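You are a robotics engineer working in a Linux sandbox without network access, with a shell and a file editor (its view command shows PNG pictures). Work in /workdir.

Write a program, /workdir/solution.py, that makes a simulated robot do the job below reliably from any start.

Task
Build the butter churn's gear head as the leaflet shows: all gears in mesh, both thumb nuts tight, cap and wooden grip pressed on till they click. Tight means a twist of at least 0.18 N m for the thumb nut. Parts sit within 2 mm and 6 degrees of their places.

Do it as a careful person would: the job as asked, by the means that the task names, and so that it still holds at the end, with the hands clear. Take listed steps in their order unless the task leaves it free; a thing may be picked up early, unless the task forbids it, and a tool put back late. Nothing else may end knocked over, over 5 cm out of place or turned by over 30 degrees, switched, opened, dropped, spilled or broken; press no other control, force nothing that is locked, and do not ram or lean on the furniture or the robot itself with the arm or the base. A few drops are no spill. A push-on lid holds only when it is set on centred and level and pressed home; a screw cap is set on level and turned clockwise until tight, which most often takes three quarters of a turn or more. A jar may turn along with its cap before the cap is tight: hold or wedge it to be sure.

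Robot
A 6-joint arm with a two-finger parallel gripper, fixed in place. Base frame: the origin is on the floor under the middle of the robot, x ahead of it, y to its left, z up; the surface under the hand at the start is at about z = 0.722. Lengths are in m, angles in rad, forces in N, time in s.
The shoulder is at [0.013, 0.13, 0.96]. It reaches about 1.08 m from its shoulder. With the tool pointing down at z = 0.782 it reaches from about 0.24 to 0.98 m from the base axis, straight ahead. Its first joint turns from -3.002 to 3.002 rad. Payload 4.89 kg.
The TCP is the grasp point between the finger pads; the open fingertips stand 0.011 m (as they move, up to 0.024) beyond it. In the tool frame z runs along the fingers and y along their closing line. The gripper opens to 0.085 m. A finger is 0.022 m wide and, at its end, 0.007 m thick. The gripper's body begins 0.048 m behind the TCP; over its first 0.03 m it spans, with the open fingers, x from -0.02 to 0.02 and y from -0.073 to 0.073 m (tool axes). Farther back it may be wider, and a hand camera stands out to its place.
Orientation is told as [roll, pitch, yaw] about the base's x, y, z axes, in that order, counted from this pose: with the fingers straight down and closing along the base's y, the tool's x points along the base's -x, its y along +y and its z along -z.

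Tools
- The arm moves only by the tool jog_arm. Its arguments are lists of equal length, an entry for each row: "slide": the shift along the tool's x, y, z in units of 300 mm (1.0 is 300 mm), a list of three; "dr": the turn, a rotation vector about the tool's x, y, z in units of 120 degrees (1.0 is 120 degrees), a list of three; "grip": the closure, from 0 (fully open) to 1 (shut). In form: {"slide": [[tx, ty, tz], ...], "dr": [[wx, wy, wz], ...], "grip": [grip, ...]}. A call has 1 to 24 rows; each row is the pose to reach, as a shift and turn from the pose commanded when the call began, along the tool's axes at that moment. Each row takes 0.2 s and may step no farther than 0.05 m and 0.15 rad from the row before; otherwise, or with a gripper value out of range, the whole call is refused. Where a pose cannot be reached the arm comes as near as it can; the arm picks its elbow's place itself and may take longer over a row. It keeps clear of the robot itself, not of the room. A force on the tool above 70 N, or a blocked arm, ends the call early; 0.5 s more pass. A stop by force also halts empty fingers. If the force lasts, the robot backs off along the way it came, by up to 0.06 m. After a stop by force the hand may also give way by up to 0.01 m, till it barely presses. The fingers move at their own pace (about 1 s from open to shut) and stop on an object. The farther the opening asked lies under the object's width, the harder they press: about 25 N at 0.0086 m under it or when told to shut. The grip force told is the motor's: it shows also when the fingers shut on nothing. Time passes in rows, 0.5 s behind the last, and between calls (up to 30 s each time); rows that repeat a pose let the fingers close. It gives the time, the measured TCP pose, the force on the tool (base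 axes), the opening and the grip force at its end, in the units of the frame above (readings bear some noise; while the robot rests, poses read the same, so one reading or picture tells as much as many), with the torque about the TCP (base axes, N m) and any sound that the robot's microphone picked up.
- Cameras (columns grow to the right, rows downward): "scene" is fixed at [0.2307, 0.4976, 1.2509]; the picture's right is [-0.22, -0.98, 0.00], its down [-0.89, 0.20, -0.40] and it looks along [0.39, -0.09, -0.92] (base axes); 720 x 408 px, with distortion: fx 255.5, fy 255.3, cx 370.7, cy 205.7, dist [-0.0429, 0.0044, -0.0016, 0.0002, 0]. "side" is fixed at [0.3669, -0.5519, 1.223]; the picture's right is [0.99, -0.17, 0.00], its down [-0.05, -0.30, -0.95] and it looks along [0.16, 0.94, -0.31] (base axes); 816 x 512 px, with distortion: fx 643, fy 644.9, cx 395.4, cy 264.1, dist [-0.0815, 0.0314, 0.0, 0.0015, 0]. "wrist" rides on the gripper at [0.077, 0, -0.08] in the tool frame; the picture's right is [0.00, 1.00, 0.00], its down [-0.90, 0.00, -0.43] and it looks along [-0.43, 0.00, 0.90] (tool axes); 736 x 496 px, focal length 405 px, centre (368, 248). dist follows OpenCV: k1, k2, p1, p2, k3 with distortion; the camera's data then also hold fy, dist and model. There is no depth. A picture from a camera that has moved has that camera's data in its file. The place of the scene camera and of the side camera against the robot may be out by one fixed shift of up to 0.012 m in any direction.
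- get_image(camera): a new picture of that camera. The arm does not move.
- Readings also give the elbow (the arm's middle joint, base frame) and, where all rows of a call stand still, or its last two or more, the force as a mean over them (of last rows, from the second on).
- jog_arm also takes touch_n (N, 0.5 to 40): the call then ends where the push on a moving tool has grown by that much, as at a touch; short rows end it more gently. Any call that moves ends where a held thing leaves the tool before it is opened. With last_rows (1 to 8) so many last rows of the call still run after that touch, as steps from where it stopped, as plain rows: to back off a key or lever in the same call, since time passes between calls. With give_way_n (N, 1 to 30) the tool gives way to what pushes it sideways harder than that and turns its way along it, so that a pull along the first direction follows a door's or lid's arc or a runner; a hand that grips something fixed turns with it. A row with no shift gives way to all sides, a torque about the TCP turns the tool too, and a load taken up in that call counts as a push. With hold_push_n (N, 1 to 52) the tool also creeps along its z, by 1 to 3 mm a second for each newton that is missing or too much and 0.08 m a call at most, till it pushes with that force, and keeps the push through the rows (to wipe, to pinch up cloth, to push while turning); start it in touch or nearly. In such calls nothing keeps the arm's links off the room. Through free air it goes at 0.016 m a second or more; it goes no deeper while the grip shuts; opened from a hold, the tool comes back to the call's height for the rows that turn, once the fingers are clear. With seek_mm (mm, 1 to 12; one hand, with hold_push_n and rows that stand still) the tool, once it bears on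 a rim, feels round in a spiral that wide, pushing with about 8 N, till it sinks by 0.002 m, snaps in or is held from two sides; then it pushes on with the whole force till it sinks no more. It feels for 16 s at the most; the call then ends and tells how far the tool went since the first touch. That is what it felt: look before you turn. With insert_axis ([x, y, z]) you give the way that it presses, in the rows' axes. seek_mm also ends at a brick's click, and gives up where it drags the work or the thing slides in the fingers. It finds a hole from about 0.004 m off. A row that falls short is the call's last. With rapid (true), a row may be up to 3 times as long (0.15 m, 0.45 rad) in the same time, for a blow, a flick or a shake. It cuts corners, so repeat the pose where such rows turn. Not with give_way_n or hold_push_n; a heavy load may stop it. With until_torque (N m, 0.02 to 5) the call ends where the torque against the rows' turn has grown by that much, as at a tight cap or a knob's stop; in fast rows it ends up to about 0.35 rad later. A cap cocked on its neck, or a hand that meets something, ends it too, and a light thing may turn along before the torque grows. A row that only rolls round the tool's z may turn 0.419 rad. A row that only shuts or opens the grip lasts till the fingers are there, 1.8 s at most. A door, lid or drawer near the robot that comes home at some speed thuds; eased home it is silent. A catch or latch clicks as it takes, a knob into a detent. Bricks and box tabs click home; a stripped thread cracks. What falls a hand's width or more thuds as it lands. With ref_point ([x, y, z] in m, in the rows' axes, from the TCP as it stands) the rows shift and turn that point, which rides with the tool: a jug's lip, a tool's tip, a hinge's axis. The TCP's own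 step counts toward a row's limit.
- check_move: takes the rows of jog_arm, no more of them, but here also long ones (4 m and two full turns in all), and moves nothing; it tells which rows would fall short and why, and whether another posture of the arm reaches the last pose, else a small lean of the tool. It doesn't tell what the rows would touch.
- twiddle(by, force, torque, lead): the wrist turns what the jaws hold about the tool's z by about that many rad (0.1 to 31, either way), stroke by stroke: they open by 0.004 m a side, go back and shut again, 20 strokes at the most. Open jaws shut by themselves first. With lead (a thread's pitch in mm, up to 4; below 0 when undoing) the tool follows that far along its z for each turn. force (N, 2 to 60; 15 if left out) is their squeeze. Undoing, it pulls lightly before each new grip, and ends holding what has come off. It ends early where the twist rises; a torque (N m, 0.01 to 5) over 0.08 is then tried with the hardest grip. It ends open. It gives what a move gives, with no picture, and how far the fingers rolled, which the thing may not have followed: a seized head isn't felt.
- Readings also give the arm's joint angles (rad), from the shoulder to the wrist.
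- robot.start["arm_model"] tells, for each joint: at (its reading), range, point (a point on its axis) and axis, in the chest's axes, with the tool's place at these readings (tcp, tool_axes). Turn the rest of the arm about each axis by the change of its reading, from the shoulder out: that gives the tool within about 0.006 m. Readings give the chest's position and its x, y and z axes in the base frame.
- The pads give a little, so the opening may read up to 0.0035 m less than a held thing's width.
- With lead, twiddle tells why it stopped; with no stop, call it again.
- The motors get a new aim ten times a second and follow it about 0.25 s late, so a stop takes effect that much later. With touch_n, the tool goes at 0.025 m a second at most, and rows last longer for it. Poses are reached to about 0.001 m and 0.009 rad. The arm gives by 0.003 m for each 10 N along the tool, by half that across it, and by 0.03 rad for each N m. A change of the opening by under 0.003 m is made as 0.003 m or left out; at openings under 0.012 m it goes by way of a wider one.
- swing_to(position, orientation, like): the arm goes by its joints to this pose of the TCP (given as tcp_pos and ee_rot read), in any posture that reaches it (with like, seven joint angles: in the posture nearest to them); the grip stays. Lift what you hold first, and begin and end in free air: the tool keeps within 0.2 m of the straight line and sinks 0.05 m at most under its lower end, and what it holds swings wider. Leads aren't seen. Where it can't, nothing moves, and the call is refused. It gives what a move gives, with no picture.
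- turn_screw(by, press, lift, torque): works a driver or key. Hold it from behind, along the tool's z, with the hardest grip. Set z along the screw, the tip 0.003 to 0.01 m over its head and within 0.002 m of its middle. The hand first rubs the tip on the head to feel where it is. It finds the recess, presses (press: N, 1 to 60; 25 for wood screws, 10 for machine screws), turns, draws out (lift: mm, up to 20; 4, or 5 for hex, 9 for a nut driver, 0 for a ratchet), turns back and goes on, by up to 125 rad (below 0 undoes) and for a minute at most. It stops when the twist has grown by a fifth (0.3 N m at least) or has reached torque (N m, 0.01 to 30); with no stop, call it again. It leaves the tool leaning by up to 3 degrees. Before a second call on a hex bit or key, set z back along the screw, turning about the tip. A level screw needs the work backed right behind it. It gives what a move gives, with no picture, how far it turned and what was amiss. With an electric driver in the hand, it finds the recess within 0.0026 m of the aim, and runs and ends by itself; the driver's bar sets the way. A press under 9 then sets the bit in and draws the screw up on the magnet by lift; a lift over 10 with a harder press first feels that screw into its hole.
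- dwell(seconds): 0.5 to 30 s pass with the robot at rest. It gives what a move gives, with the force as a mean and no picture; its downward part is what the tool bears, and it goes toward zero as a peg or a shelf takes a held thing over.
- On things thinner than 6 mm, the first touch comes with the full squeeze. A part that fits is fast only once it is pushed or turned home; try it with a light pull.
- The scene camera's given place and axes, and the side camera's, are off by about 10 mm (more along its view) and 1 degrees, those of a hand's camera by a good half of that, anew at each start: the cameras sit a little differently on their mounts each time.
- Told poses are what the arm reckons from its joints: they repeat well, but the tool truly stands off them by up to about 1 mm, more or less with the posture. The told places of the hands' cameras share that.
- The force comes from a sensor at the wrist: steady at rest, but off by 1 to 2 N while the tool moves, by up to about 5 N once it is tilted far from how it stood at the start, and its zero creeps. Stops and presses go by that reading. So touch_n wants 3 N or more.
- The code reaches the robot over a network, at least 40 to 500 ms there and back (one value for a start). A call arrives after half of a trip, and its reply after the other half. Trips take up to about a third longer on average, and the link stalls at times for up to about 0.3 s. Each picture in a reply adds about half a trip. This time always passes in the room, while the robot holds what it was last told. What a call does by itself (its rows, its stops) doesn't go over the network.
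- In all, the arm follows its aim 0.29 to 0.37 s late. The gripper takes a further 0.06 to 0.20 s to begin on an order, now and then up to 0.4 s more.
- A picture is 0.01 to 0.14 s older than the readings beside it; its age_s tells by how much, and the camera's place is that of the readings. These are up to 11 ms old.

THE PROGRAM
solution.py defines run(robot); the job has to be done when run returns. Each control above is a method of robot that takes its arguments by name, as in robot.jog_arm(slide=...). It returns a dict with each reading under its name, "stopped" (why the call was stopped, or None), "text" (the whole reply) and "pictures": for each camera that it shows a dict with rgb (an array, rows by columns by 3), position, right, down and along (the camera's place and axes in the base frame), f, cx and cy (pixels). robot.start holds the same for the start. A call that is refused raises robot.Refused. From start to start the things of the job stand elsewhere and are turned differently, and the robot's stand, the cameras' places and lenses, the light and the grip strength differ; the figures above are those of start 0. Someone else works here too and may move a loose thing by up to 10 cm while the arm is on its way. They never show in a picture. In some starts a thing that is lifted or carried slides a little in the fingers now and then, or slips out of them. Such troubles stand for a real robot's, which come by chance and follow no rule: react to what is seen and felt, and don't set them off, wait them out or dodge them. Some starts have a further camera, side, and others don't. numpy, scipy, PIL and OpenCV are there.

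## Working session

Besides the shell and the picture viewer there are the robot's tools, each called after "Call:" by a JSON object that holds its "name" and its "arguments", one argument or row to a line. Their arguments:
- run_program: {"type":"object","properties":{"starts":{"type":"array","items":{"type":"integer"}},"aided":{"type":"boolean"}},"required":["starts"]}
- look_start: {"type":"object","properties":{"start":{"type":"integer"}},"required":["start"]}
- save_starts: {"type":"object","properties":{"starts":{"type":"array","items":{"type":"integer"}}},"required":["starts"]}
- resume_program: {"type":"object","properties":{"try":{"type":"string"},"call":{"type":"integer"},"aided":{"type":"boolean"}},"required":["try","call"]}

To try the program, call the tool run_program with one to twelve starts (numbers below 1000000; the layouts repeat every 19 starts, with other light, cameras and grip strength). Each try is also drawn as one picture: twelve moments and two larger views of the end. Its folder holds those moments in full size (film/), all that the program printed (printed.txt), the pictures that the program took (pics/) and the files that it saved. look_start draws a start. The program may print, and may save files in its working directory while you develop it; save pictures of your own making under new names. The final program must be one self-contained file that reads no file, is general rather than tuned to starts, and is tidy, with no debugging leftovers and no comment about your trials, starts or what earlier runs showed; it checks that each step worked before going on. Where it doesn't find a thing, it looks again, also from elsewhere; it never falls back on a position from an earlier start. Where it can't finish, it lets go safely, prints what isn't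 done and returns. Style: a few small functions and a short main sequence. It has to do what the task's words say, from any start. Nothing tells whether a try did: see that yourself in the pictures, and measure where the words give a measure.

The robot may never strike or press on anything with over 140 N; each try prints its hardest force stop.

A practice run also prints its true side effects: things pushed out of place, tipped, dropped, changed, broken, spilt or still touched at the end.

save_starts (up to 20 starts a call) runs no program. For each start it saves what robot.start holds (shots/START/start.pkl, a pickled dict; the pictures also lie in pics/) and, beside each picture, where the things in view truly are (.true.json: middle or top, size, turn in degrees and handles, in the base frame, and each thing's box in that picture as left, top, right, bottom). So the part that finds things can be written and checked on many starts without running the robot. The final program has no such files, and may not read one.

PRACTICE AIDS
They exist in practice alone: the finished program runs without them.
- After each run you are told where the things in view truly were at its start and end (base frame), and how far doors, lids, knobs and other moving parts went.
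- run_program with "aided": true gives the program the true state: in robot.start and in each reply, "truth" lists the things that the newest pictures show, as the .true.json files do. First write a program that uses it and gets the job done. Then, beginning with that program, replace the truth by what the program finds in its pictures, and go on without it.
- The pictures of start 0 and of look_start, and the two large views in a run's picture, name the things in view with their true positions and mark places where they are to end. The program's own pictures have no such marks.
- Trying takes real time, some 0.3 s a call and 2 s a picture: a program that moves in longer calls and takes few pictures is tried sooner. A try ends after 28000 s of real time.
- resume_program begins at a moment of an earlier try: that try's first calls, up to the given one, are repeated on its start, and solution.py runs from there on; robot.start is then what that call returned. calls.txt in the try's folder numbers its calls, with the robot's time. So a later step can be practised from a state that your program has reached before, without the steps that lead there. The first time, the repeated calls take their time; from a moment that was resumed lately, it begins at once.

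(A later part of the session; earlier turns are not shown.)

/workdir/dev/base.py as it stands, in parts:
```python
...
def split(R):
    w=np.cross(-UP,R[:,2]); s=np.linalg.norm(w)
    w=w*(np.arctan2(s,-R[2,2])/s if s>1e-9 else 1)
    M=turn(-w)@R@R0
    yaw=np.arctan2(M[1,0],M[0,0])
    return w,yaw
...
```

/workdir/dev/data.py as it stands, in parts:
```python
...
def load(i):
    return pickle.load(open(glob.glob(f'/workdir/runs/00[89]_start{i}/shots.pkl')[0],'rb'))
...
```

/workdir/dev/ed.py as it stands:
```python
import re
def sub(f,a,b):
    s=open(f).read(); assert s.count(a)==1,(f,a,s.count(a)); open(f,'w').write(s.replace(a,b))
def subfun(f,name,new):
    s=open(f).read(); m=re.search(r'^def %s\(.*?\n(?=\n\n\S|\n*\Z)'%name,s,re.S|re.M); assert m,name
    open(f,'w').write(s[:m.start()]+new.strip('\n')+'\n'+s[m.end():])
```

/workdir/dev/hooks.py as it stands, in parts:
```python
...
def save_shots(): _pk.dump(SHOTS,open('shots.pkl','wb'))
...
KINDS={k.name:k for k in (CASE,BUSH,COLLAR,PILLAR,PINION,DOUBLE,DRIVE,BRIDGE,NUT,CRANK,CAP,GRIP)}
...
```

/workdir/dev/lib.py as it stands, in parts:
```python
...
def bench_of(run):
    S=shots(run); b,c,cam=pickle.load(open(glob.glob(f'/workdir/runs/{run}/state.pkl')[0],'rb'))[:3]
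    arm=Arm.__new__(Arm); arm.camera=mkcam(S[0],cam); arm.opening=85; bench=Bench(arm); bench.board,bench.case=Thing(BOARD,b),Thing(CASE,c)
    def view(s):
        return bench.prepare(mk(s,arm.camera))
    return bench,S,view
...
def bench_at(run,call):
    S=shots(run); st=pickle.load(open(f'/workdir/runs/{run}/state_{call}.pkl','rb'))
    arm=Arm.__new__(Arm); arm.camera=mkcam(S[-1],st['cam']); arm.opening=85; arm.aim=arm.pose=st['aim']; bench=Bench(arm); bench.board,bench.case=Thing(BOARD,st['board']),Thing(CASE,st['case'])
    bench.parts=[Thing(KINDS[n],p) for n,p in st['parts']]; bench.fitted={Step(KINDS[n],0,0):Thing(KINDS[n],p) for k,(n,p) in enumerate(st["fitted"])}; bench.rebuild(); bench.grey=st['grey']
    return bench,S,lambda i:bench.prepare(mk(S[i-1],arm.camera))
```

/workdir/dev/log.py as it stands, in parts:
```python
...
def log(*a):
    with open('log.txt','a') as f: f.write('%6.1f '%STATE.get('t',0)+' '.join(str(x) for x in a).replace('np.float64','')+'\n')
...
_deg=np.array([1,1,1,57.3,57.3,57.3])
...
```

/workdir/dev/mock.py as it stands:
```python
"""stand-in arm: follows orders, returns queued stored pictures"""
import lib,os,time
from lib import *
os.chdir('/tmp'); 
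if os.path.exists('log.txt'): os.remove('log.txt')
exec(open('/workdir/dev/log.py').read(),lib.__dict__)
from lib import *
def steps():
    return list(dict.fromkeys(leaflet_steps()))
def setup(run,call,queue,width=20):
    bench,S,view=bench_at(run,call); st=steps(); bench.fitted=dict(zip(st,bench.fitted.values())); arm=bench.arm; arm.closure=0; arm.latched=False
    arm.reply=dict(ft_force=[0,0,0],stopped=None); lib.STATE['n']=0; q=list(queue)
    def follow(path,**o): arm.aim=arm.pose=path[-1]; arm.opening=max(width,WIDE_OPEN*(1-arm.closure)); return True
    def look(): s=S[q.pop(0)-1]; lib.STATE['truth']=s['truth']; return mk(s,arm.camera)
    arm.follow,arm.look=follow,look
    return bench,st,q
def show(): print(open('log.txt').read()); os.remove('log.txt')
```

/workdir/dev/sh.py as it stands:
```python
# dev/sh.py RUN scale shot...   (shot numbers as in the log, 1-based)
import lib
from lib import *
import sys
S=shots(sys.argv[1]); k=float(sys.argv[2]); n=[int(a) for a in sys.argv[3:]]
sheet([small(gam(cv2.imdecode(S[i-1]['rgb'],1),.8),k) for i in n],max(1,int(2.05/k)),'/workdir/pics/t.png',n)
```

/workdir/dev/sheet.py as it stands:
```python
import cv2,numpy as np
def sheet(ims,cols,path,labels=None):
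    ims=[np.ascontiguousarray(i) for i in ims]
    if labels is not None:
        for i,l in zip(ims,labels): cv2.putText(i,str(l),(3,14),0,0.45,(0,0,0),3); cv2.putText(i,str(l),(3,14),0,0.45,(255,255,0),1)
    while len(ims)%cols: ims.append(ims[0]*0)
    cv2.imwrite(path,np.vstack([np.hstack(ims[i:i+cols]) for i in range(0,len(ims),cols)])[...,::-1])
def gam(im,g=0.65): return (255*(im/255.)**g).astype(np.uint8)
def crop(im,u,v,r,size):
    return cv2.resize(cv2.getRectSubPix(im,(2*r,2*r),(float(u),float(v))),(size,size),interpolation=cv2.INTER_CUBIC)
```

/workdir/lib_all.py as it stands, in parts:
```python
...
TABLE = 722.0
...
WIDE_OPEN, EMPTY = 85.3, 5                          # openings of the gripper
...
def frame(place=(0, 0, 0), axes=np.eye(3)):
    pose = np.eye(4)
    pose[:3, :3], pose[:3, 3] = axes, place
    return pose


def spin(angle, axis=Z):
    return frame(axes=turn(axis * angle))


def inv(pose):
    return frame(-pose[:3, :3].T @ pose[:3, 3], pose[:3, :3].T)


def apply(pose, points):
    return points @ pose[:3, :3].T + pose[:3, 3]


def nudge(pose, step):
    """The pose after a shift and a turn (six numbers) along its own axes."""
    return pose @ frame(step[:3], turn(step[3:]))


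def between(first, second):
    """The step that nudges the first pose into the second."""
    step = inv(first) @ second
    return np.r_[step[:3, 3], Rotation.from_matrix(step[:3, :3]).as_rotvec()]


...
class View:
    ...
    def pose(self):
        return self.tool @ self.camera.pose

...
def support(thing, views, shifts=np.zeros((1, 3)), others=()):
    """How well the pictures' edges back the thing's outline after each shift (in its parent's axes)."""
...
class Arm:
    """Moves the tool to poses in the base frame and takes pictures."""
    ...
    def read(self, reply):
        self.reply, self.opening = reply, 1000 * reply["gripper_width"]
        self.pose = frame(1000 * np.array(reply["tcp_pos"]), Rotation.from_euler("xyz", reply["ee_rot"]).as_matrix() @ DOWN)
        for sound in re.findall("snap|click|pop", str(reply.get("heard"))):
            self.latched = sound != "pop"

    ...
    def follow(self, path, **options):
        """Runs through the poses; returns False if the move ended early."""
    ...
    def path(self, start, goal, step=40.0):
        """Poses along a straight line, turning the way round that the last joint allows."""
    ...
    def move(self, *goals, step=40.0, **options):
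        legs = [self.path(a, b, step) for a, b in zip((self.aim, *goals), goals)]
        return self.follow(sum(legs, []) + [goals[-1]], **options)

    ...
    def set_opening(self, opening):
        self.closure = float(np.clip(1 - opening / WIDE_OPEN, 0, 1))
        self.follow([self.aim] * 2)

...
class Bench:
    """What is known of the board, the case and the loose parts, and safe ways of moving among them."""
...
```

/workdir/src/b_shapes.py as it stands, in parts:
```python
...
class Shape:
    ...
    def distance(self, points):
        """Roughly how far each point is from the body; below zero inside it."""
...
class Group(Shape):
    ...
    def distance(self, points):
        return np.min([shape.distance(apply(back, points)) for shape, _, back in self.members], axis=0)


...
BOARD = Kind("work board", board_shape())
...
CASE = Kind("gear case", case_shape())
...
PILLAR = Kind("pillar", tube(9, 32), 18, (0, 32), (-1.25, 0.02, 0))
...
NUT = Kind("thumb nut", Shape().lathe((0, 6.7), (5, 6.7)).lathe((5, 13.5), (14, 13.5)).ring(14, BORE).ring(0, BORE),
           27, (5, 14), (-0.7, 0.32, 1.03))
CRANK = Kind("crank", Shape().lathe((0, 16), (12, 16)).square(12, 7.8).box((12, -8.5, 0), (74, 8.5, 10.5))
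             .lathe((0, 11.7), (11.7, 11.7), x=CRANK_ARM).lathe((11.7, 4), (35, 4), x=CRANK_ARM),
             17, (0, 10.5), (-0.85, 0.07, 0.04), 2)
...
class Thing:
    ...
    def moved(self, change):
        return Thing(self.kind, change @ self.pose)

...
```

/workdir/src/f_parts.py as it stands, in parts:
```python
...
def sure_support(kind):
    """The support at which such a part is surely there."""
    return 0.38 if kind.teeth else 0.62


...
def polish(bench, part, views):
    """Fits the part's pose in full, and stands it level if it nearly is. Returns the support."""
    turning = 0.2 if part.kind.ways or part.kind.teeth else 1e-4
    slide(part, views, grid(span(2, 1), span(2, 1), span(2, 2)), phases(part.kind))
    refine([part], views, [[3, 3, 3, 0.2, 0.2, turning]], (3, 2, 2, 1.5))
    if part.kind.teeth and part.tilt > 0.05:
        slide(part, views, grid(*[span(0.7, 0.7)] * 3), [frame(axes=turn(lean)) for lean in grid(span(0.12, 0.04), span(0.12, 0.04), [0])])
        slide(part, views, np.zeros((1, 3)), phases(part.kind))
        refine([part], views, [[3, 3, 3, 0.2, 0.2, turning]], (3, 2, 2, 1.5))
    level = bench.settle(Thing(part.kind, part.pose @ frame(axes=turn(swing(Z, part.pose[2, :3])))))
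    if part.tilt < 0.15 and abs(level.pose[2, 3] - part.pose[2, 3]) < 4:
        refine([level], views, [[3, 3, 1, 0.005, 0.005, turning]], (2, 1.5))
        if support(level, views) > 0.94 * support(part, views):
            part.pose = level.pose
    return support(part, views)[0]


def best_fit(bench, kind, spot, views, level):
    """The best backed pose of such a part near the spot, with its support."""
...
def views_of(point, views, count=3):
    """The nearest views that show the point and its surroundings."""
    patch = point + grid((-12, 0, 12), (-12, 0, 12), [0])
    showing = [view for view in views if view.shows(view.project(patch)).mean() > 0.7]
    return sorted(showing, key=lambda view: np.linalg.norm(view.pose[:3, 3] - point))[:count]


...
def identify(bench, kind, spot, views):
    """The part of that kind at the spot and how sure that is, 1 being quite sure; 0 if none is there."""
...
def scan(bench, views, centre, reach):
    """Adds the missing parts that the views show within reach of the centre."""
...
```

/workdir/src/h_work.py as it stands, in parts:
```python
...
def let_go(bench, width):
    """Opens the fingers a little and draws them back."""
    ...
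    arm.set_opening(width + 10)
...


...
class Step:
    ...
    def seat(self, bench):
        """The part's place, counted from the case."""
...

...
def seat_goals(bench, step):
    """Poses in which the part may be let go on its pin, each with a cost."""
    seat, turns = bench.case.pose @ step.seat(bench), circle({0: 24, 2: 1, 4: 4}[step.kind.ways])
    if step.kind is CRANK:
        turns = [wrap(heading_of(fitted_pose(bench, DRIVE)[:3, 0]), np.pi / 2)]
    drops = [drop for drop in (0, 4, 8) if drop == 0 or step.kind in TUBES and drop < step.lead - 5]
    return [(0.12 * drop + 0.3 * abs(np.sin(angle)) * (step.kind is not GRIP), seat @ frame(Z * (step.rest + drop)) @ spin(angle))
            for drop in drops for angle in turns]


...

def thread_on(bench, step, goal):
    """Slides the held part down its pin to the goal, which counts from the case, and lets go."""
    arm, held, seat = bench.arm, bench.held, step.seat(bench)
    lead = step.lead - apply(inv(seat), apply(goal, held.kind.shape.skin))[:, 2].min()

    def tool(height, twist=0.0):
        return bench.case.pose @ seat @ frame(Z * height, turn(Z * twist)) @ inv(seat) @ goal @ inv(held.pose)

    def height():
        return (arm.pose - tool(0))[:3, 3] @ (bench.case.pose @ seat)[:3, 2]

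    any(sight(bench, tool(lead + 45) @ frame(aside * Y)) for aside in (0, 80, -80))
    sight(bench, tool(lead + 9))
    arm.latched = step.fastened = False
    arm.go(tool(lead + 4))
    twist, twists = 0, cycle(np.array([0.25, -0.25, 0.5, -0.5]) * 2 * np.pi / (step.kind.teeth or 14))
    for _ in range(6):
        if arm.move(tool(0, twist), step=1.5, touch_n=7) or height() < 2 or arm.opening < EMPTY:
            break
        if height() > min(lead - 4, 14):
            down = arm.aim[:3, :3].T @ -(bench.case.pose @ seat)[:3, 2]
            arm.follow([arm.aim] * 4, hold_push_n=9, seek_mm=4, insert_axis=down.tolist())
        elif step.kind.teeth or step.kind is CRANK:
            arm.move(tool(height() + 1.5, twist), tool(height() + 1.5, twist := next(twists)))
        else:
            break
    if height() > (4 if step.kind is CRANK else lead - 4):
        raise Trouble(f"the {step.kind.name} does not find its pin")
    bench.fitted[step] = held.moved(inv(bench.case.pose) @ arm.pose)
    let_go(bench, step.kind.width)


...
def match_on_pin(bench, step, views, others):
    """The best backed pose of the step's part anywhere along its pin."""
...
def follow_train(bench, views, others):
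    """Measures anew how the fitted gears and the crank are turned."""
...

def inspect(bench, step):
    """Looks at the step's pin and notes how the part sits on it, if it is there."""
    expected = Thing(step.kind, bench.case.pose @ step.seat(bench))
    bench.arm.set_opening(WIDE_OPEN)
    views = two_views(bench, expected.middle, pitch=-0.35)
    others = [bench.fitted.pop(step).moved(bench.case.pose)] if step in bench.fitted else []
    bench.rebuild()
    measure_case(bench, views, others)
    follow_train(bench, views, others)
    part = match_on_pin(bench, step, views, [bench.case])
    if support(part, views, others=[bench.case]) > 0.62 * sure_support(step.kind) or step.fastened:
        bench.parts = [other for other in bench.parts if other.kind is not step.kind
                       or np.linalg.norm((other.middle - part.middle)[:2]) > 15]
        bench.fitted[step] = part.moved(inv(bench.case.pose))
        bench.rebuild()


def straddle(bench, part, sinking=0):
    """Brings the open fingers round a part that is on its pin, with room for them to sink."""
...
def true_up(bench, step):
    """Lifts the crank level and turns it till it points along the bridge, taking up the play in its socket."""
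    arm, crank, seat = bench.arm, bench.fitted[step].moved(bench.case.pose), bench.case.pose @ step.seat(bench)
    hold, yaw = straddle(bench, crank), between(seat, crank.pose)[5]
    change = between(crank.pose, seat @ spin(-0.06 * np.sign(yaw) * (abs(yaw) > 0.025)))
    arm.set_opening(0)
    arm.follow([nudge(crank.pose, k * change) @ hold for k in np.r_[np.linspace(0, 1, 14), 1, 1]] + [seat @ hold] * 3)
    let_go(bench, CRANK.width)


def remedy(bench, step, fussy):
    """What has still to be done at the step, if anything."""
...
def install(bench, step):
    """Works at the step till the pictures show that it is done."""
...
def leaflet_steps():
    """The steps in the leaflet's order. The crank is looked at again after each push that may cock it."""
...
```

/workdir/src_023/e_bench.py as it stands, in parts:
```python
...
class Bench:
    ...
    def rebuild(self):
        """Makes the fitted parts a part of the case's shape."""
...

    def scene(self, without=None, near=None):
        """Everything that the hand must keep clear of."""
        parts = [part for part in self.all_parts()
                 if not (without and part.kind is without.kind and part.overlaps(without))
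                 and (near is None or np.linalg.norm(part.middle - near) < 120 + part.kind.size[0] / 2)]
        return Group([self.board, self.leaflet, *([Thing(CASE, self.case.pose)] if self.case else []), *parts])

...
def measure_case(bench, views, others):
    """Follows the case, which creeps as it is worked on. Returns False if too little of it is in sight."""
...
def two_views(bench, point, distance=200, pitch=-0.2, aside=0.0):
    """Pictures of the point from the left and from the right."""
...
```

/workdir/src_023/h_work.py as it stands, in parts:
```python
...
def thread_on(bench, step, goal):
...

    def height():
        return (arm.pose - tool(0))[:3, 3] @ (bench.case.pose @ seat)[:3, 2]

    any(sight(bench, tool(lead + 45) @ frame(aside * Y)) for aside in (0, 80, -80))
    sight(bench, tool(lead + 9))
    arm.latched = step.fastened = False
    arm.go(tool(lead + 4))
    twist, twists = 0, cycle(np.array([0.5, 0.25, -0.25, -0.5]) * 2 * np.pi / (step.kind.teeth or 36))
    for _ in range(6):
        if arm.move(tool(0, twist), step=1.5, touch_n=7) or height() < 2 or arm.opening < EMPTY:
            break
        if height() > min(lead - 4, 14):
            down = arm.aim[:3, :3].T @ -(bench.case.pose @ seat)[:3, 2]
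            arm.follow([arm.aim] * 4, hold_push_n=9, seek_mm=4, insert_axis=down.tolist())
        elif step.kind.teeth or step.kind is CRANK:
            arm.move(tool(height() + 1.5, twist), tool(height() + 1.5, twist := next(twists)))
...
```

```bash
cd /workdir && cat > /tmp/e4.py <<'E'
import sys; sys.path.insert(0,'dev')
from ed import *
sub('src/h_work.py','np.array([0.25, -0.25, 0.5, -0.5])','np.array([0.5, 0.25, -0.25, -0.5])')
subfun('src/h_work.py','inspect','''
def inspect(bench, step):
    """Looks at the step's pin and notes how the part sits on it, if it is there."""
    bench.arm.set_opening(WIDE_OPEN)
    views = two_views(bench, apply(bench.case.pose @ step.seat(bench), step.kind.middle), pitch=-0.35)
    others = [bench.fitted.pop(step).moved(bench.case.pose)] if step in bench.fitted else []
    bench.rebuild()
    measure_case(bench, views, others)
    follow_train(bench, views, others)
    part = match_on_pin(bench, step, views, [bench.case])
    if support(part, views, others=[bench.case]) > 0.62 * sure_support(step.kind):
        bench.parts = [other for other in bench.parts if other.kind is not step.kind
                       or np.linalg.norm((other.middle - part.middle)[:2]) > 15]
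        bench.fitted[step] = part.moved(inv(bench.case.pose))
    elif step.fastened:
        bench.fitted[step] = Thing(step.kind, step.seat(bench))
    bench.rebuild()
''')
sub('src/e_bench.py','''    def scene(self, without''','''    def buries(self, thing):
        """Whether the thing would lie well inside the table, the board or the case."""
        skin = apply(thing.pose, thing.kind.shape.skin)
        gaps = [body.kind.shape.distance(apply(inv(body.pose), skin)) for body in (self.board, self.case)]
        return np.min([*gaps, skin[:, 2] - TABLE]) < -3

    def scene(self, without''')
sub('src/f_parts.py','''    return support(part, views)[0]


def best_fit''','''    return support(part, views)[0] * (not bench.buries(part))


def best_fit''')
E
./py /tmp/e4.py; time ./ev; cat > dev/t11.py <<'E'
from mock import *
import lib
L=open('/workdir/runs/023_start94/log.txt').read()
import re
print([l[:140] for l in L.split('\n') if 'located thumb' in l])
b,S,view=bench_at('023_start94',410)
for k in [int(x) for x in re.findall(r'located thumb.*shot (\d+)',L)][1:]:
    vs=[view(k-1),view(k)]; T=[t for t in S[k-1]['truth'] if t['name']=='thumb nut']
    for t in T:
        c=1000*np.array(t['centre'])
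        if len(views_of(c,vs))==2 and np.linalg.norm(c-vs[0].tool[:3,3])<200:
            b.parts=[]; s,p=identify(b,NUT,frame(c),vs); print(k,c,t['tilt'],'->','%.2f'%s,p.middle,np.degrees(p.tilt))
E
./py dev/t11.py
```

```text
start19 37s 15   
start20 34s 15 thumb nut e1.0 t39/45 s0.84 FALSE [('pinion', (0.31))]
start21 26s 15   
start22 28s 15 wooden grip e1.3 t110/105 s0.60  
start24 48s 15 collar e0.9 t85/90 s0.63; thumb nut e1.3 t9/14 s0.76  
start25 44s 15   
start26 49s 15 wooden grip e1.4 t72/72 s0.49  
start27 42s 15 pillar e3.8 t0/0 s0.62 FALSE [('collar', (0.51))]
start38 36s 15   
start23 30s 15   
start28 22s 15 collar e3.0 t1/0 s0.71  
start31 41s 15 pillar e8.0 t71/90 s0.61  
start32 39s 15   
start33 52s 15   
start34 39s 15 pillar e1.4 t81/90 s0.77  
start35 49s 15   
start36 27s 15  FALSE [('collar', (0.47))]
start37 34s 15 pinion e2.6 t0/0 s0.46; thumb nut e2.8 t89/90 s0.57; wooden grip e3.4 t88/86 s0.51 FALSE [('collar', (0.55))]
start50 30s 15   
start29 39s 14 MISS pillar t90 []  
start30 24s 15 collar e3.0 t88/90 s0.63  
[' 853.9 located thumb nut [636.8 169.5 734.8] tilt 90.0 yaw 175 ERR [-0.2  0.5 -0.2] truetilt 90 yaw 129 s 0.64 shot 138', ' 921.6 located thumb nut [684.1 219.2 732.8] tilt 0.7 yaw -0 ERR [ 0.1  0.2 -5.2] truetilt 180 yaw 73 s 0.75 shot 147', '1389.3 located thumb nut [869.4  83.9 737.8] tilt 0.0 yaw -0 ERR [ 0.4 -0.1 -0.2] truetilt 0 yaw -27 s 0.82 shot 157', '1650.3 located thumb nut [359.6 520.3 737.9] tilt 0.0 yaw 0 ERR [-0.4  0.3 -0.1] truetilt 0 yaw 24 s 0.82 shot 168', '2047.6 located thumb nut [359.4 519.4 737.7] tilt 0.0 yaw 135 ERR [ 0.4  0.4 -0.3] truetilt 0 yaw -63 s 0.83 shot 185']
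147 [684. 219. 738.] 180 -> 1.21 [684.08 219.17 737.8 ] 179.04574064965297
157 [869.  84. 738.] 0 -> 1.32 [869.38  83.9  737.85] 0.02233555024368888
168 [360. 520. 738.] 0 -> 1.32 [359.65 520.33 737.85] 0.033840294545200766
185 [359. 519. 738.] 0 -> 1.33 [359.47 519.43 737.67] 0.013712869471806773
real	6m40.599s
user	12m53.648s
sys	0m1.417s
```

```bash
cd /workdir && cat > dev/t12.py <<'E'
import lib,sys,os
from lib import *
r=os.path.basename(glob.glob('/workdir/runs/01[5679]*start'+sys.argv[1])[-1]); print(glob.glob('/workdir/runs/01[5679]*start'+sys.argv[1]))
for r in glob.glob('/workdir/runs/01[5679]*start'+sys.argv[1]):
    if not os.path.exists(r+'/state.pkl'): continue
    bench,S,view=bench_of(os.path.basename(r)); V=[view(s) for s in S if s['tag']=='survey']; lib.DEBUG=[]
    T=list({(t['name'],tuple(np.round(t['centre'],2))):t for s in S for t in s['truth'] if t['name']=='pillar'}.values())
    print([(t['centre'],t['tilt']) for t in T])
    _b=Bench.buries
    def bur(self,t):
        x=_b(self,t)
        if x and t.kind is PILLAR: print('  buried',t.middle,np.degrees(t.tilt).round(),support(t,views_of(t.middle,V)))
        return x
    Bench.buries=bur
    scan(bench,V,apply(bench.board.pose,np.array([0,-110,0.])),560)
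    for x in lib.DEBUG:
        if x[0]=='pillar': print(x[2],'%.2f'%x[3],x[4].middle,np.degrees(x[4].tilt).round(),x[5])
E
./py dev/t12.py 29 & ./py dev/t12.py 31 > /tmp/b.txt; wait; cat /tmp/b.txt
```

```text
['/workdir/runs/019_start29', '/workdir/runs/017_start29']
[([0.822, 0.158, 0.747], 0), ([0.54, 0.243, 0.731], 90)]
  buried [792.31 291.77 749.02] 2.0 [0.08]
  buried [786.8 298.2 742.5] 87.0 [0.13]
  buried [771.25 284.08 741.32] 35.0 [0.13]
  buried [779.06 279.25 741.88] 38.0 [0.14]
  buried [122.3  708.52 740.99] 41.0 [0.24]
  buried [128.56 715.2  740.63] 67.0 [0.35]
  buried [699.35 359.27 742.67] 52.0 [0.22]
  buried [373.05 708.44 737.13] 72.0 [0.1]
  buried [388.68 713.03 745.46] 18.0 [0.1]
  buried [676.72 383.33 738.32] 51.0 [0.2]
  buried [123.37 724.84 731.76] 87.0 [0.23]
  buried [123.14 725.38 731.24] 92.0 [0.23]
  buried [128.05 716.49 739.33] 67.0 [0.35]
  buried [175.52 671.8  735.03] 67.0 [0.32]
  buried [172.85 692.37 740.48] 34.0 [0.37]
  buried [392.53 728.8  740.63] 34.0 [0.17]
  buried [393.1  729.25 740.04] 52.0 [0.16]
[781.64 288.86 742.  ] 0.13 [792.39 301.09 750.45] 51.0 False
[117.64 708.86 742.  ] 0.33 [128.16 711.   743.47] 83.0 True
[701.64 370.86 742.  ] 0.19 [688.34 363.61 750.23] 51.0 True
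[377.64 700.86 742.  ] 0.13 [371.75 706.24 747.97] 33.0 True
[805.64 162.86 742.  ] 0.79 [821.91 158.51 746.61] 0.0 True
[687.64 382.86 742.  ] 0.21 [678.28 374.42 750.32] 55.0 True
[515.64 512.86 742.  ] 0.16 [508.02 503.18 749.6 ] 53.0 False
[129.64 722.86 742.  ] 0.33 [127.33 713.54 741.37] 83.0 True
[183.64 684.86 742.  ] 0.35 [172.63 687.51 746.62] 54.0 False
[499.64 518.86 742.  ] 0.11 [508.32 531.53 766.31] 2.0 False
[385.64 718.86 742.  ] 0.15 [390.16 722.46 749.31] 32.0 True
[321.64 808.86 742.  ] 0.26 [328.66 817.75 747.59] 37.0 False
['/workdir/runs/015_start31']
[([0.702, 0.337, 0.747], 0), ([0.878, 0.045, 0.731], 90)]
  buried [956.99 233.16 738.94] 74.0 [0.25]
  buried [963.4  227.24 740.12] 71.0 [0.23]
  buried [964.13  75.42 742.79] 1.0 [0.16]
  buried [960.44  69.99 737.06] 50.0 [0.24]
  buried [964.6   79.65 739.71] 72.0 [0.22]
  buried [970.34  80.08 734.36] 87.0 [0.23]
  buried [963.16  76.02 736.54] 54.0 [0.26]
  buried [867.23 326.11 738.02] 71.0 [0.18]
  buried [874.6  319.35 741.36] 51.0 [0.2]
  buried [871.69 321.54 736.95] 69.0 [0.25]
  buried [1046.72  167.95  739.11] 0.0 [0.12]
  buried [1047.48  173.57  740.69] 70.0 [0.24]
  buried [1036.78  168.16  742.67] 51.0 [0.25]
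  buried [960.64 223.86 736.27] 1.0 [0.1]
  buried [961.34 225.52 736.63] 92.0 [0.2]
  buried [961.12 225.75 736.83] 88.0 [0.2]
  buried [956.74 230.89 735.79] 89.0 [0.21]
  buried [963.44 227.24 739.92] 71.0 [0.24]
  buried [874.5  319.42 740.76] 53.0 [0.18]
  buried [872.5  321.27 736.11] 69.0 [0.26]
  buried [856.56 307.04 740.79] 72.0 [0.21]
  buried [661.31 318.33 737.49] 4.0 [0.14]
  buried [663.84 317.01 735.39] 69.0 [0.23]
  buried [665.42 310.15 737.19] 67.0 [0.32]
  buried [671.62 316.19 738.07] 73.0 [0.31]
  buried [1033.16  160.43  743.45] 54.0 [0.23]
  buried [1033.89  161.31  742.46] 34.0 [0.25]
  buried [1032.37  161.26  743.81] 35.0 [0.3]
[885.89  59.03 742.  ] 0.53 [875.18  45.9  733.27] 89.0 True
[963.89 237.03 742.  ] 0.24 [954.99 230.71 738.84] 86.0 True
[705.89 345.03 742.  ] 0.67 [702.24 337.47 746.78] 0.0 True
[961.89  81.03 742.  ] 0.00 [964.13  75.42 742.79] 1.0 True
[873.89 331.03 742.  ] 0.24 [863.29 327.02 747.03] 54.0 True
[865.89  41.03 742.  ] 0.61 [875.56  46.31 738.52] 71.0 True
[1049.89  181.03  742.  ] 0.28 [1062.71  183.53  742.64] 69.0 True
[689.89 341.03 742.  ] 0.67 [702.23 337.45 746.79] 0.0 True
[961.89 221.03 742.  ] 0.00 [960.64 223.86 736.27] 1.0 True
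[865.89 315.03 742.  ] 0.21 [854.36 304.61 739.66] 88.0 True
[673.89 323.03 742.  ] 0.21 [671.16 319.24 739.72] 87.0 False
[1021.89  149.03  742.  ] 0.32 [1034.03  161.64  748.36] 51.0 False
```

```bash
cd /workdir && cat > dev/resume.py <<'E'

# ======== resume harness
def resumed(robot,run,call):
    st=_pk.load(open(f'/workdir/runs/{run}/state_{call}.pkl','rb'))
    if 'gripper_width' not in robot.start or 'tcp_pos' not in robot.start:
        r=robot.jog_arm(slide=[[0,0,0]],dr=[[0,0,0]],grip=[st['closure']]); r['pictures']=robot.start['pictures']; robot.start=r
    arm=Arm(robot); arm.camera.pose,arm.camera.told,arm.closure=st['cam'],st['told'],st['closure']
    bench=Bench(arm); bench.board,bench.case,bench.grey=Thing(BOARD,st['board']),Thing(CASE,st['case']),st['grey']
    bench.parts=[Thing(KINDS[n],p) for n,p in st['parts']]; steps=leaflet_steps()
    for (n,p),x in zip(st['fitted'],st['xs']):
        s=next(s for s in steps if s.kind.name==n and abs(s.x-x)<.1); bench.fitted[s]=Thing(s.kind,p); s.fastened=bool(s.rest)
    bench.rebuild(); STATE['n']=call
    k=next((k for k,s in enumerate(steps) if s not in bench.fitted),len(steps))
    return bench,steps[max(k-(steps[k-1].kind is CRANK),0):]
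def brief(bench,step):
    if step not in bench.fitted: return 'NONE'
    T=[t for t in STATE['truth'] or [] if t['name']==step.kind.name]
    return '%s true %s'%(np.round(between(step.seat(bench),bench.fitted[step].pose)[2:]*_deg[2:],1),T and (round(T[0]['centre'][2]*1000),T[0]['tilt'],T[0]['yaw']))
E
cat > dev/x_crank.py <<'E'

def release(bench,step,how):
    """crank held level at its seat (nominal 56)"""
    arm=bench.arm; seat=bench.case.pose@step.seat(bench); down=-seat[:3,2]
    if how=='55': arm.move(frame(down)@arm.aim)
    if how in('push','tilt'):
        arm.move(frame(4*down)@arm.aim,step=1,touch_n=4); z=between(seat,arm.pose@bench.hold)[2]
        if how=='tilt':
            edge=seat@frame((11.3,0,z)); arm.move(edge@spin(0.06,Y)@inv(edge)@arm.aim,step=1)
        arm.move(frame(1.2*down)@arm.aim)
    F=arm.reply['ft_force']; z=between(seat,arm.pose@bench.hold)[2]
    let_go(bench,CRANK.width); return np.array(F),round(z,1)
def run(robot):
    bench,steps=resumed(robot,*RESUME); arm=bench.arm; step=steps[0]
    try:
        install(bench,step); print('first',brief(bench,step))
        for n in range(NUM):
          for how in HOWS:
            if step not in bench.fitted: install(bench,step)
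            crank,seat=bench.fitted[step].moved(bench.case.pose),bench.case.pose@step.seat(bench)
            hold=straddle(bench,crank); arm.set_opening(0); bench.hold=inv(hold)
            arm.follow([nudge(crank.pose,k*between(crank.pose,seat@frame(3*Z)))@hold for k in np.r_[np.linspace(0,1,8),1]])
            arm.move(seat@frame(Z*(1 if how in('push','tilt') else 0))@hold,step=1)
            r=release(bench,step,how); inspect(bench,step); print(how,*r,brief(bench,step))
            if remedy(bench,step,False): install(bench,step)
    finally: save_shots()
E
cat > /tmp/e5.py <<'E'
import sys; sys.path.insert(0,'dev')
from ed import *
sub('src/h_work.py','''    bench.fitted[step] = held.moved(inv(bench.case.pose) @ arm.pose)
''','''    if step.kind is CRANK:
        bear_down(arm)
    bench.fitted[step] = held.moved(inv(bench.case.pose) @ arm.pose)
''')
sub('src/h_work.py','''def thread_on(''','''def bear_down(arm):
    """Presses the held crank on its shoulder; let go above it, the crank would bounce off."""
    arm.move(frame(-4 * Z) @ arm.aim, step=1, touch_n=4)
    arm.move(frame(-1.2 * Z) @ arm.aim)


def thread_on(''')
sub('src/h_work.py','''+ [seat @ hold] * 3)
''','''+ [seat @ hold] * 3)
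    bear_down(arm)
''')
E
./py /tmp/e5.py; echo "RESUME=('023_start90',499); NUM=5; HOWS=('push','tilt','55')" > /tmp/r.py; ./build dev/hooks.py dev/log.py dev/resume.py /tmp/r.py dev/x_crank.py
```

```text
(no output)
```

Call:
{"name": "resume_program", "arguments": {
  "try": "023_start90",
  "call": 499,
  "aided": true
}}

```text
start 90: the program crashed; ended at 2864 s after 658 calls; force stops 0; side effects: none; picture: runs/026_start90/film.png
truly, at the start (base frame, m): gear case middle [0.717, 0.461, 0.781], turned -43.0 degrees; wide bush middle [0.599, 0.446, 0.737], turned -67.0 degrees; pinion middle [0.877, 0.485, 0.739], turned -98.0 degrees; collar middle [0.732, 0.298, 0.738], turned -20.0 degrees; pinion middle [0.669, 0.389, 0.739], turned 29.0 degrees; collar middle [0.905, 0.079, 0.738], turned 156.0 degrees; double gear middle [0.448, 0.503, 0.746], turned 29.0 degrees; drive gear middle [0.317, 0.71, 0.76], turned 171.0 degrees; pillar middle [0.766, 0.528, 0.747], turned -57.0 degrees; pillar middle [0.971, 0.049, 0.747], turned 96.0 degrees; bridge middle [0.957, 0.293, 0.746], turned -43.0 degrees; crank middle [0.445, 0.67, 0.749], turned 70.0 degrees; thumb nut middle [0.813, 0.161, 0.738], turned 111.0 degrees; thumb nut middle [1.033, 0.143, 0.738], turned 19.0 degrees; axle cap middle [0.568, 0.392, 0.739], turned 4.0 degrees; wooden grip middle [0.572, 0.683, 0.744], turned -7.0 degrees
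truly, at the end (base frame, m): gear case middle [0.719, 0.46, 0.781], turned -44.0 degrees; wide bush middle [0.681, 0.497, 0.758], turned -148.0 degrees; pinion middle [0.77, 0.411, 0.76], turned 18.0 degrees; collar middle [0.749, 0.432, 0.776], turned -25.0 degrees; pinion middle [0.749, 0.432, 0.76], turned -34.0 degrees; collar middle [0.771, 0.412, 0.776], turned 96.0 degrees; double gear middle [0.717, 0.462, 0.767], turned -38.0 degrees; drive gear middle [0.681, 0.497, 0.792], turned 42.0 degrees; pillar middle [0.643, 0.533, 0.768], turned -150.0 degrees; pillar middle [0.796, 0.388, 0.768], turned 54.0 degrees; bridge middle [0.72, 0.46, 0.787], turned -44.0 degrees; crank middle [0.724, 0.501, 0.808], turned -1.0 degrees; thumb nut middle [0.643, 0.533, 0.797], turned 49.0 degrees; thumb nut middle [0.796, 0.388, 0.797], turned -22.0 degrees; axle cap middle [0.568, 0.392, 0.739], turned 4.0 degrees; wooden grip middle [0.571, 0.677, 0.744], turned -87.0 degrees
first [ 0.7  0.   5.1 -1. ] true (823, 5, -44.0)
push [-0.6 -0.3  1.8] 0.3 [ 8.7  2.9 13.8 -7.3] true (823, 17, -48.0)
Trying again: the crank is nowhere to be seen.
Trying again: the crank is nowhere to be seen.
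Trying again: the crank is nowhere to be seen.
Traceback (most recent call last):
  File "solution.py", line 1659, in run
    if remedy(bench,step,False): install(bench,step)
                                 ~~~~~~~^^^^^^^^^^^^
  File "solution.py", line 1580, in g
    try: r=f(*a,**k)
           ~^^^^^^^^
  File "solution.py", line 1498, in install
    action(bench, step)
    ~~~~~~^^^^^^^^^^^^^
  File "solution.py", line 1580, in g
    try: r=f(*a,**k)
           ~^^^^^^^^
  File "solution.py", line 1371, in fit
    part, views = locate(bench, step.kind)
                  ~~~~~~^^^^^^^^^^^^^^^^^^
  File "solution.py", line 1580, in g
    try: r=f(*a,**k)
           ~^^^^^^^^
  File "solution.py", line 1084, in locate
    raise Trouble(f"the {kind.name} is nowhere to be seen")
<run_path>.Trouble: the crank is nowhere to be seen
```

```bash
cd /workdir; dev/lg 026_start90 '=====' 1 45; tail -3 mem.log; sort -k2 -n mem.log | tail -1
```

```text
1409.7 ===== crank -52.9 call 499 shot 0 cpu 1
1417.6 case [0.21 0.34 0.18 0.01 -0.08 -0.15] s 0.61 ERR [0. 0.7 -0.6] truetilt 0 yaw -43
1417.6 inspect NONE s 0.08 shot 2
1417.6 remedy fit call 504
1435.2 scan missing ['wooden grip'] -> []
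1435.2 located crank [445.7 669.9 748.1] tilt 0.0 yaw 70 ERR [0.7 -0.1 -0.9] truetilt 0 yaw 70 s 0.60 shot 4
1435.2 plan [0, 0] tip [38.85 -0. 2.25]
1448.9 reached [-0.28 -0.05 -0.02 -0.01 -0.01 0.06] crank [445.6 669.6 748.1] tilt 0.0 yaw 70 ERR [0.6 -0.4 -0.9] truetilt 0 yaw 70
1452.4 took w 16.0 F [-0.7 0.1 -1.8]
1457.2 hold [0.02 -0.09 0.29 0. -0.06 0.13] s 0.64/0.64 crank [708.2 471.6 892.3] tilt 0.2 yaw -43 ERR [0.2 0.6 -0.7] truetilt 1 yaw -43 shot 6
1457.2 case [-0.32 0.1 0.33 -0.02 0.03 0.11] s 0.48 ERR [-0.1 1. -0.3] truetilt 0 yaw -43
1461.1 hold [0.03 0.01 -0.07 0.05 -0.08 0.02] s 0.61/0.61 crank [708. 471.5 857.5] tilt 0.1 yaw -43 ERR [0. 0.5 -0.5] truetilt 1 yaw -43 shot 7
1461.1 case [0.09 -0.23 0.11 0.01 0.09 -0.11] s 0.53 ERR [-0.2 0.7 -0.2] truetilt 0 yaw -43
1469.5 STOP call 526 row 6: touch p [708. 470.8 834. ] F [-0.9 -0.7 0.8] w 16.0
1470.7 let go F [-0.8 -0.7 2.7] p [708. 470.8 833.9]
1483.6 case [2.38 0.14 -0.09 -0.04 -0.17 -0.23] s 0.51 ERR [0.6 0.3 -0.3] truetilt 0 yaw -43
1483.6 inspect [0.11 0.48 0.41 0.98 5.01 -4.49] crank [708.5 467. 822.5] tilt 5.0 yaw -47 ERR [0.5 0. -0.5] truetilt 5 yaw -47 s 0.59 shot 9
1483.6 remedy true_up call 534
1483.6 TRUE_UP
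1483.6 plan [5, 5] tip [38.85 0. -3.75]
1507.3 reached [-0.04 0.1 0.15 0.13 0.2 0.07] crank [708.6 467.1 822.5] tilt 5.2 yaw -47 ERR [0.6 0.1 -0.5] truetilt 5 yaw -47
1515.3 STOP call 543 row 5: touch p [709.7 470.3 828.7] F [-0.5 -0.5 0.3] w 16.0
1516.4 let go F [-0.1 -0.7 2.5] p [709.7 470.3 828.6]
1529.8 case [0.01 0.39 -0.57 0.03 0.04 -0.28] s 0.50 ERR [0.9 0.5 -0.9] truetilt 0 yaw -43
1529.8 inspect [-0.06 -0.31 0.74 0.01 5.15 -0.97] crank [710.1 468.7 822.2] tilt 5.1 yaw -44 ERR [0.1 0.7 -0.8] truetilt 5 yaw -44 s 0.59 shot 12
1529.8 plan [5, 5] tip [38.85 0. -3.75]
1551.9 reached [-0.12 -0.33 0.38 0.15 -0. 0.06] crank [709.8 468.5 822.6] tilt 5.1 yaw -44 ERR [-0.2 0.5 -0.4] truetilt 5 yaw -44
1559.1 STOP call 562 row 6: touch p [709.6 470.2 828.7] F [-1.2 -0.1 0.1] w 16.0
1560.3 let go F [-0.6 -0.3 1.8] p [709.6 470.2 828.7]
1573.8 case [0.11 -0.14 0.15 -0.02 -0.09 -0.05] s 0.58 ERR [0.8 0.4 -0.7] truetilt 0 yaw -44
1573.8 inspect [0.53 -0.15 8.65 2.92 13.82 -7.28] crank [708. 463.8 823.9] tilt 13.9 yaw -50 ERR [-1. -0.2 0.9] truetilt 17 yaw -48 s 0.46 shot 15
1573.8 remedy fit call 570
1573.8 ===== crank -52.9 call 570 shot 15 cpu 47
1589.5 case [-0.23 -0.18 0.14 -0.01 0.01 0.01] s 0.61 ERR [0.5 0.4 -0.6] truetilt 0 yaw -44
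1589.5 inspect [0.88 -0.61 8.85 1.38 12.61 -8.54] crank [707.1 463. 825.2] tilt 12.5 yaw -52 ERR [-1.9 -1. 2.2] truetilt 17 yaw -48 s 0.42 shot 17
1589.5 remedy fit call 575
1589.5 plan [13, 0] tip [47.85 0. 4.25]
1622.9 reached [0.03 0. -0.07 -0.01 0.02 0.26] crank [707.2 463.1 825.2] tilt 12.5 yaw -52 ERR [-1.8 -0.9 2.2] truetilt 17 yaw -48
1626.4 took w 16.0 F [0. 0.4 -1.8]
1629.2 hold SLID [-1.36 0.25 -0.24 3.26 4.14 0.29] s 0.37/0.61 crank [720.3 490.8 889. ] tilt 5.5 yaw -8 ERR [0.3 -0.2 -1. ] truetilt 6 yaw -8 shot 19
1629.2 case [-0.11 0.05 -0.01 -0.01 0.07 -0.04] s 0.62 ERR [0.5 0.5 -0.6] truetilt 0 yaw -44
1631.7 hold [0. 0.06 0.08 0.13 0.03 -0.01] s 0.60/0.60 crank [720.3 491.1 856.8] tilt 0.5 yaw -9 ERR [0.3 0.1 -0.2] truetilt 1 yaw -9 shot 20
1631.7 case [0.11 0.04 0.1 0.03 0.03 0.03] s 0.52 ERR [0.7 0.4 -0.5] truetilt 0 yaw -44
1637.2 STOP call 589 row 14: touch p [728.2 491.1 851.9] F [-0.4 -0.1 -1.3] w 16.0
1644.6 let go F [-0.8 -0.2 1.6] p [728. 501.6 837.1]
22:15:48 321 3662 16:python3.13 13:process_api 4:sh
22:16:08 311 3673 16:python3.13 13:process_api 4:sh
22:16:28 312 3672 16:python3.13 13:process_api 4:sh
20:53:23 1059 2925 744:python3.13 16:python3.13 13:process_api
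```

```bash
cd /workdir && for f in runs/021_start*/log.txt runs/022_start*/log.txt runs/023_start*/log.txt; do awk -v r=$(echo $f | cut -c6-16) '/=====/{c=($3=="crank")} c&&/TRUE_UP/{t="T"} c&&/took/{t="F"} c&&/let go/{match($0,/F \[[^]]*\]/); f=substr($0,RSTART+2,RLENGTH-2); w=1} c&&w&&/ case \[/{match($0,/\[[^]]*\]/); split(substr($0,RSTART+1,RLENGTH-2),a," "); cs=a[1]" "a[2]} c&&w&&/inspect/{ if($0~/NONE/) i="NONE"; else {match($0,/\[[^]]*\]/); split(substr($0,RSTART+1,RLENGTH-2),a," "); i="z "a[3]" roll "a[4]" droop "a[5]" yaw "a[6]}; gsub(/ +/," ",f); print r,t,f,"case",cs,"|",i; w=0}' $f; done
```

```text
021_start7/ F [-0.2 -0.2 -1.1] case -0.15 0.24 | z 1.75 roll 0.44 droop 5.77 yaw 0.07
021_start8/ F [ 0.1 -1. 0.1] case -0.83 -0.26 | z 1.81 roll -1.55 droop 5.3 yaw 1.9
021_start8/ F [ 0.6 -1.7 1.6] case -0.17 -0.61 | z 1.79 roll -0.93 droop 5.22 yaw 0.13
022_start57 F [-1.1 0.8 2.4] case -0.22 -0.05 | z 1.74 roll 0.33 droop 5.23 yaw 0.25
022_start57 T [-0.9 1.4 1.9] case -0.01 -0.16 | z 1.82 roll -0.06 droop 4.73 yaw -0.08
022_start58 F [0.3 0. 0.6] case -0.66 0.08 | z 1.69 roll 1.06 droop 5.25 yaw 0.44
022_start58 T [-0.2 0.3 0. ] case -0.35 -0.02 | z 1.91 roll 0.02 droop 4.93 yaw 0.76
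022_start59 F [0. 0.4 0.1] case 0.38 0.38 | z 2.25 roll -0.82 droop 5.98 yaw -4.58
022_start59 T [-0.3 1. 2. ] case -0.14 -0.16 | z 2.2 roll 0.13 droop 5.42 yaw -1.94
022_start59 T [-0.1 -0.8 0.9] case -0.19 -0.27 | z 2.09 roll -0.09 droop 5.38 yaw -2.09
022_start62 F [-0.9 0.1 3.7] case 0. 0. | z  roll  droop  yaw 
022_start62 T [ 1. -1.4 3.8] case 0.31 0.15 | z 2.11 roll -0.18 droop 5.43 yaw 3.85
022_start62 T [ 0. -0.3 3.9] case -0.25 -0.29 | z 1.94 roll -0.94 droop 5.69 yaw 4.09
022_start62 T [2.7 0.1 2.4] case 0.07 0.12 | z 1.97 roll -0.41 droop 5.66 yaw 3.74
022_start62 T [-0.4 -0.8 4.1] case 0.13 -0.07 | z 1.87 roll -0.37 droop 5.6 yaw 3.71
022_start62 T [0. 0. 3.6] case -0.2 0.02 | z 1.88 roll -1.01 droop 5.52 yaw 3.7
022_start62 T [-0.4 -0.3 4. ] case -0.1 0.33 | z 2.08 roll -0.82 droop 5.6 yaw 3.63
022_start62 T [-0.3 -0.5 4.3] case 0.13 -0.34 | z 1.86 roll -0.96 droop 5.5 yaw 3.6
022_start62 T [ 0.3 -1. 3.8] case 0.23 0.06 | z 1.66 roll -1.06 droop 5.08 yaw 3.77
022_start62 T [ 0.5 -0.9 4.1] case -0.24 -0.06 | z 1.67 roll -0.68 droop 5.46 yaw 3.66
022_start68 F [1.1 0.5 0. ] case -0.14 0.05 | z 1.16 roll 0.99 droop 5.21 yaw -3.36
022_start68 T [-0.3 0. 1.7] case -0.05 -0.06 | z 1.36 roll 0.47 droop 5.39 yaw -1.79
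022_start68 T [0. 1.1 1.2] case 0.5 0.09 | z 1.63 roll -0.49 droop 4.98 yaw -1.59
023_start85 F [-1.3 -0.7 -1. ] case -0.27 -0.08 | NONE
023_start86 F [-0.8 -1.2 -1.1] case 0.18 -0.25 | NONE
023_start88 F [ 1.6 0.2 -3. ] case 0.2 0.19 | NONE
023_start88 F [ 1.4 -0.1 -1.9] case 0.02 -0.04 | z 0.93 roll 1.09 droop 5.41 yaw -1.81
023_start88 T [ 1.7 -0.3 -1.9] case -0.59 -0.08 | NONE
023_start89 F [-0.2 0.1 -0.7] case -0.54 -0.32 | z 0.83 roll -0.82 droop 5.29 yaw 6.18
023_start89 T [1.3 0.1 0.1] case 0.4 -0.01 | z 0.93 roll -0.94 droop 5.12 yaw 1.01
023_start90 F [-0.9 0.1 -1.2] case 0.34 0.22 | z 0.65 roll -0.07 droop 4.89 yaw -1.05
023_start90 T [-0.9 0.4 1.6] case 0.14 -0.04 | z 0.7 roll -0.34 droop 5.13 yaw 0.13
023_start92 F [ 0.1 -0.1 -1.5] case 0.02 -0.06 | NONE
023_start92 F [-0.1 -0.3 -1.2] case 1.98 -0.4 | z -0.16 roll 0.22 droop 5.42 yaw -5.46
023_start92 T [-0.1 -0.4 -1.6] case -0.24 -0.03 | z 0.04 roll 1.4 droop 5.74 yaw -3.59
023_start92 T [ 2.2 -1. -1.8] case 0.11 0.12 | z -1.91 roll -0.76 droop 4.79 yaw -0.34
023_start93 F [ 0. 0.9 -1.4] case -0.4 -0.16 | z 2.79 roll 0.5 droop 6.56 yaw 6.83
023_start93 T [-0.5 0.2 0. ] case -0.32 -0.85 | z 6.49 roll -2.64 droop 10.46 yaw 5.46
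023_start93 F [-0.4 0.1 2.3] case 0.33 1.04 | NONE
```

```bash
cd /workdir && for f in let_go true_up straddle; do diff <(sed -n "/^def $f(/,/^def /p" src_022/h_work.py) <(sed -n "/^def $f(/,/^def /p" src_023/h_work.py); done; diff src_022/d_arm.py src_023/d_arm.py; diff src_022/g_grasp.py src_023/g_grasp.py; sed -n '/^def thread_on/,/^def fit/p' src_022/h_work.py; grep -h -A3 "===== crank" runs/02[23]_start*/log.txt | grep -c . ; grep -h "plan.*tip \[3[0-9]\|plan.*tip \[4[0-9]" runs/022*/log.txt | cut -c8- | sort | uniq -c;  grep -h "plan.*tip \[3[0-9]\|plan.*tip \[4[0-9]" runs/023*/log.txt | cut -c8- | sort | uniq -c
```

```text
2,5c2,5
<     """Lifts the crank level and turns it till it points along the bridge."""
<     arm, crank = bench.arm, bench.fitted[step].moved(bench.case.pose)
<     hold = straddle(bench, crank)
<     change = between(crank.pose, bench.case.pose @ step.seat(bench))
---
>     """Lifts the crank level and turns it till it points along the bridge, taking up the play in its socket."""
>     arm, crank, seat = bench.arm, bench.fitted[step].moved(bench.case.pose), bench.case.pose @ step.seat(bench)
>     hold, yaw = straddle(bench, crank), between(seat, crank.pose)[5]
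>     change = between(crank.pose, seat @ spin(-0.06 * np.sign(yaw) * (abs(yaw) > 0.025)))
7c7
<     arm.follow([nudge(crank.pose, k * change) @ hold for k in np.r_[np.linspace(0, 1, 14), 1]])
---
>     arm.follow([nudge(crank.pose, k * change) @ hold for k in np.r_[np.linspace(0, 1, 14), 1, 1]] + [seat @ hold] * 3)
11c11
< def remedy(bench, step):
---
> def remedy(bench, step, fussy):
15a16,20
> def open_hand(kind):
>     """The room that the hand takes up as it grips or frees such a part."""
>     return hand_shape(round(kind.width + 3), 4)
> 
> 
64c69
<     hand = hand_shape(round(kind.width + 3), 4)
---
>     hand = open_hand(kind)
def thread_on(bench, step, goal):
    """Slides the held part down its pin to the goal, which counts from the case, and lets go."""
    arm, held, seat = bench.arm, bench.held, step.seat(bench)
    lead = step.lead - apply(inv(seat), apply(goal, held.kind.shape.skin))[:, 2].min()

    def tool(height, twist=0.0):
        return bench.case.pose @ seat @ frame(Z * height, turn(Z * twist)) @ inv(seat) @ goal @ inv(held.pose)

    def height():
        return (arm.pose - tool(0))[:3, 3] @ (bench.case.pose @ seat)[:3, 2]

    hides_pins = step.kind is BRIDGE
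    for gap, aside in (45, 45 * hides_pins), (9, 0):
        bench.travel(tool(lead + gap) @ frame(aside * Y))
        view = bench.look()
        measure_hold(bench, view)
        if not measure_case(bench, [view], [held]) and (aside or not hides_pins):
            raise Trouble("the case is not where it was")
    arm.latched = step.fastened = False
    arm.go(tool(lead + 4))
    for _ in range(4):
        if arm.move(tool(0), step=1.5, touch_n=7) or height() < 2 or arm.opening < EMPTY:
            break
        now = height()
        if now < lead - 4 and (step.kind.teeth or step.kind is CRANK):
            arm.follow([tool(now, twist) for twist in (0.05, 0.1, 0.15, 0.2, 0.1, 0, -0.1, -0.2, -0.1, 0)])
        else:
            down = arm.aim[:3, :3].T @ -(bench.case.pose @ seat)[:3, 2]
            arm.follow([arm.aim] * 4, hold_push_n=9, seek_mm=4, insert_axis=down.tolist())
    if height() > lead - 4:
        raise Trouble(f"the {step.kind.name} does not find its pin")
    bench.fitted[step] = held.moved(inv(bench.case.pose) @ arm.pose)
    let_go(bench, step.kind.width)


def fit(bench, step):
124
      1 plan [0, 0] tip [38.85  0.    2.25]
      1 plan [0, 0] tip [38.85 -0.    2.25]
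      1 plan [0, 1] tip [38.85  0.    1.25]
      1 plan [0, 1] tip [38.85 -0.    1.25]
      1 plan [0, 1] tip [38.85 -0.    2.25]
      3 plan [5, 5] tip [38.85  0.   -3.75]
      5 plan [6, 6] tip [38.85  0.   -3.75]
      3 plan [6, 6] tip [38.85 -0.   -3.75]
      1 plan [7, 7] tip [38.85  0.   -3.75]
      1 plan [7, 7] tip [38.85 -0.   -3.75]
      1 plan [8, 8] tip [38.85  0.   -3.75]
      1 plan [9, 9] tip [38.85 -0.   -3.75]
      3 plan [0, 0] tip [38.85  0.    1.25]
      1 plan [0, 0] tip [38.85  0.    2.25]
      1 plan [0, 0] tip [38.85 -0.    0.25]
      1 plan [0, 0] tip [38.85 -0.    1.25]
      3 plan [0, 1] tip [38.85 -0.    1.25]
      1 plan [10, 0] tip [47.85  0.   -3.75]
      1 plan [5, 5] tip [38.85  0.   -3.75]
      3 plan [6, 6] tip [38.85  0.   -3.75]
      2 plan [6, 6] tip [38.85 -0.   -3.75]
```

```bash
cd /workdir && ./py dev/sh.py 026_start90 1 13 14 15 16
```

```text
(no output)
```

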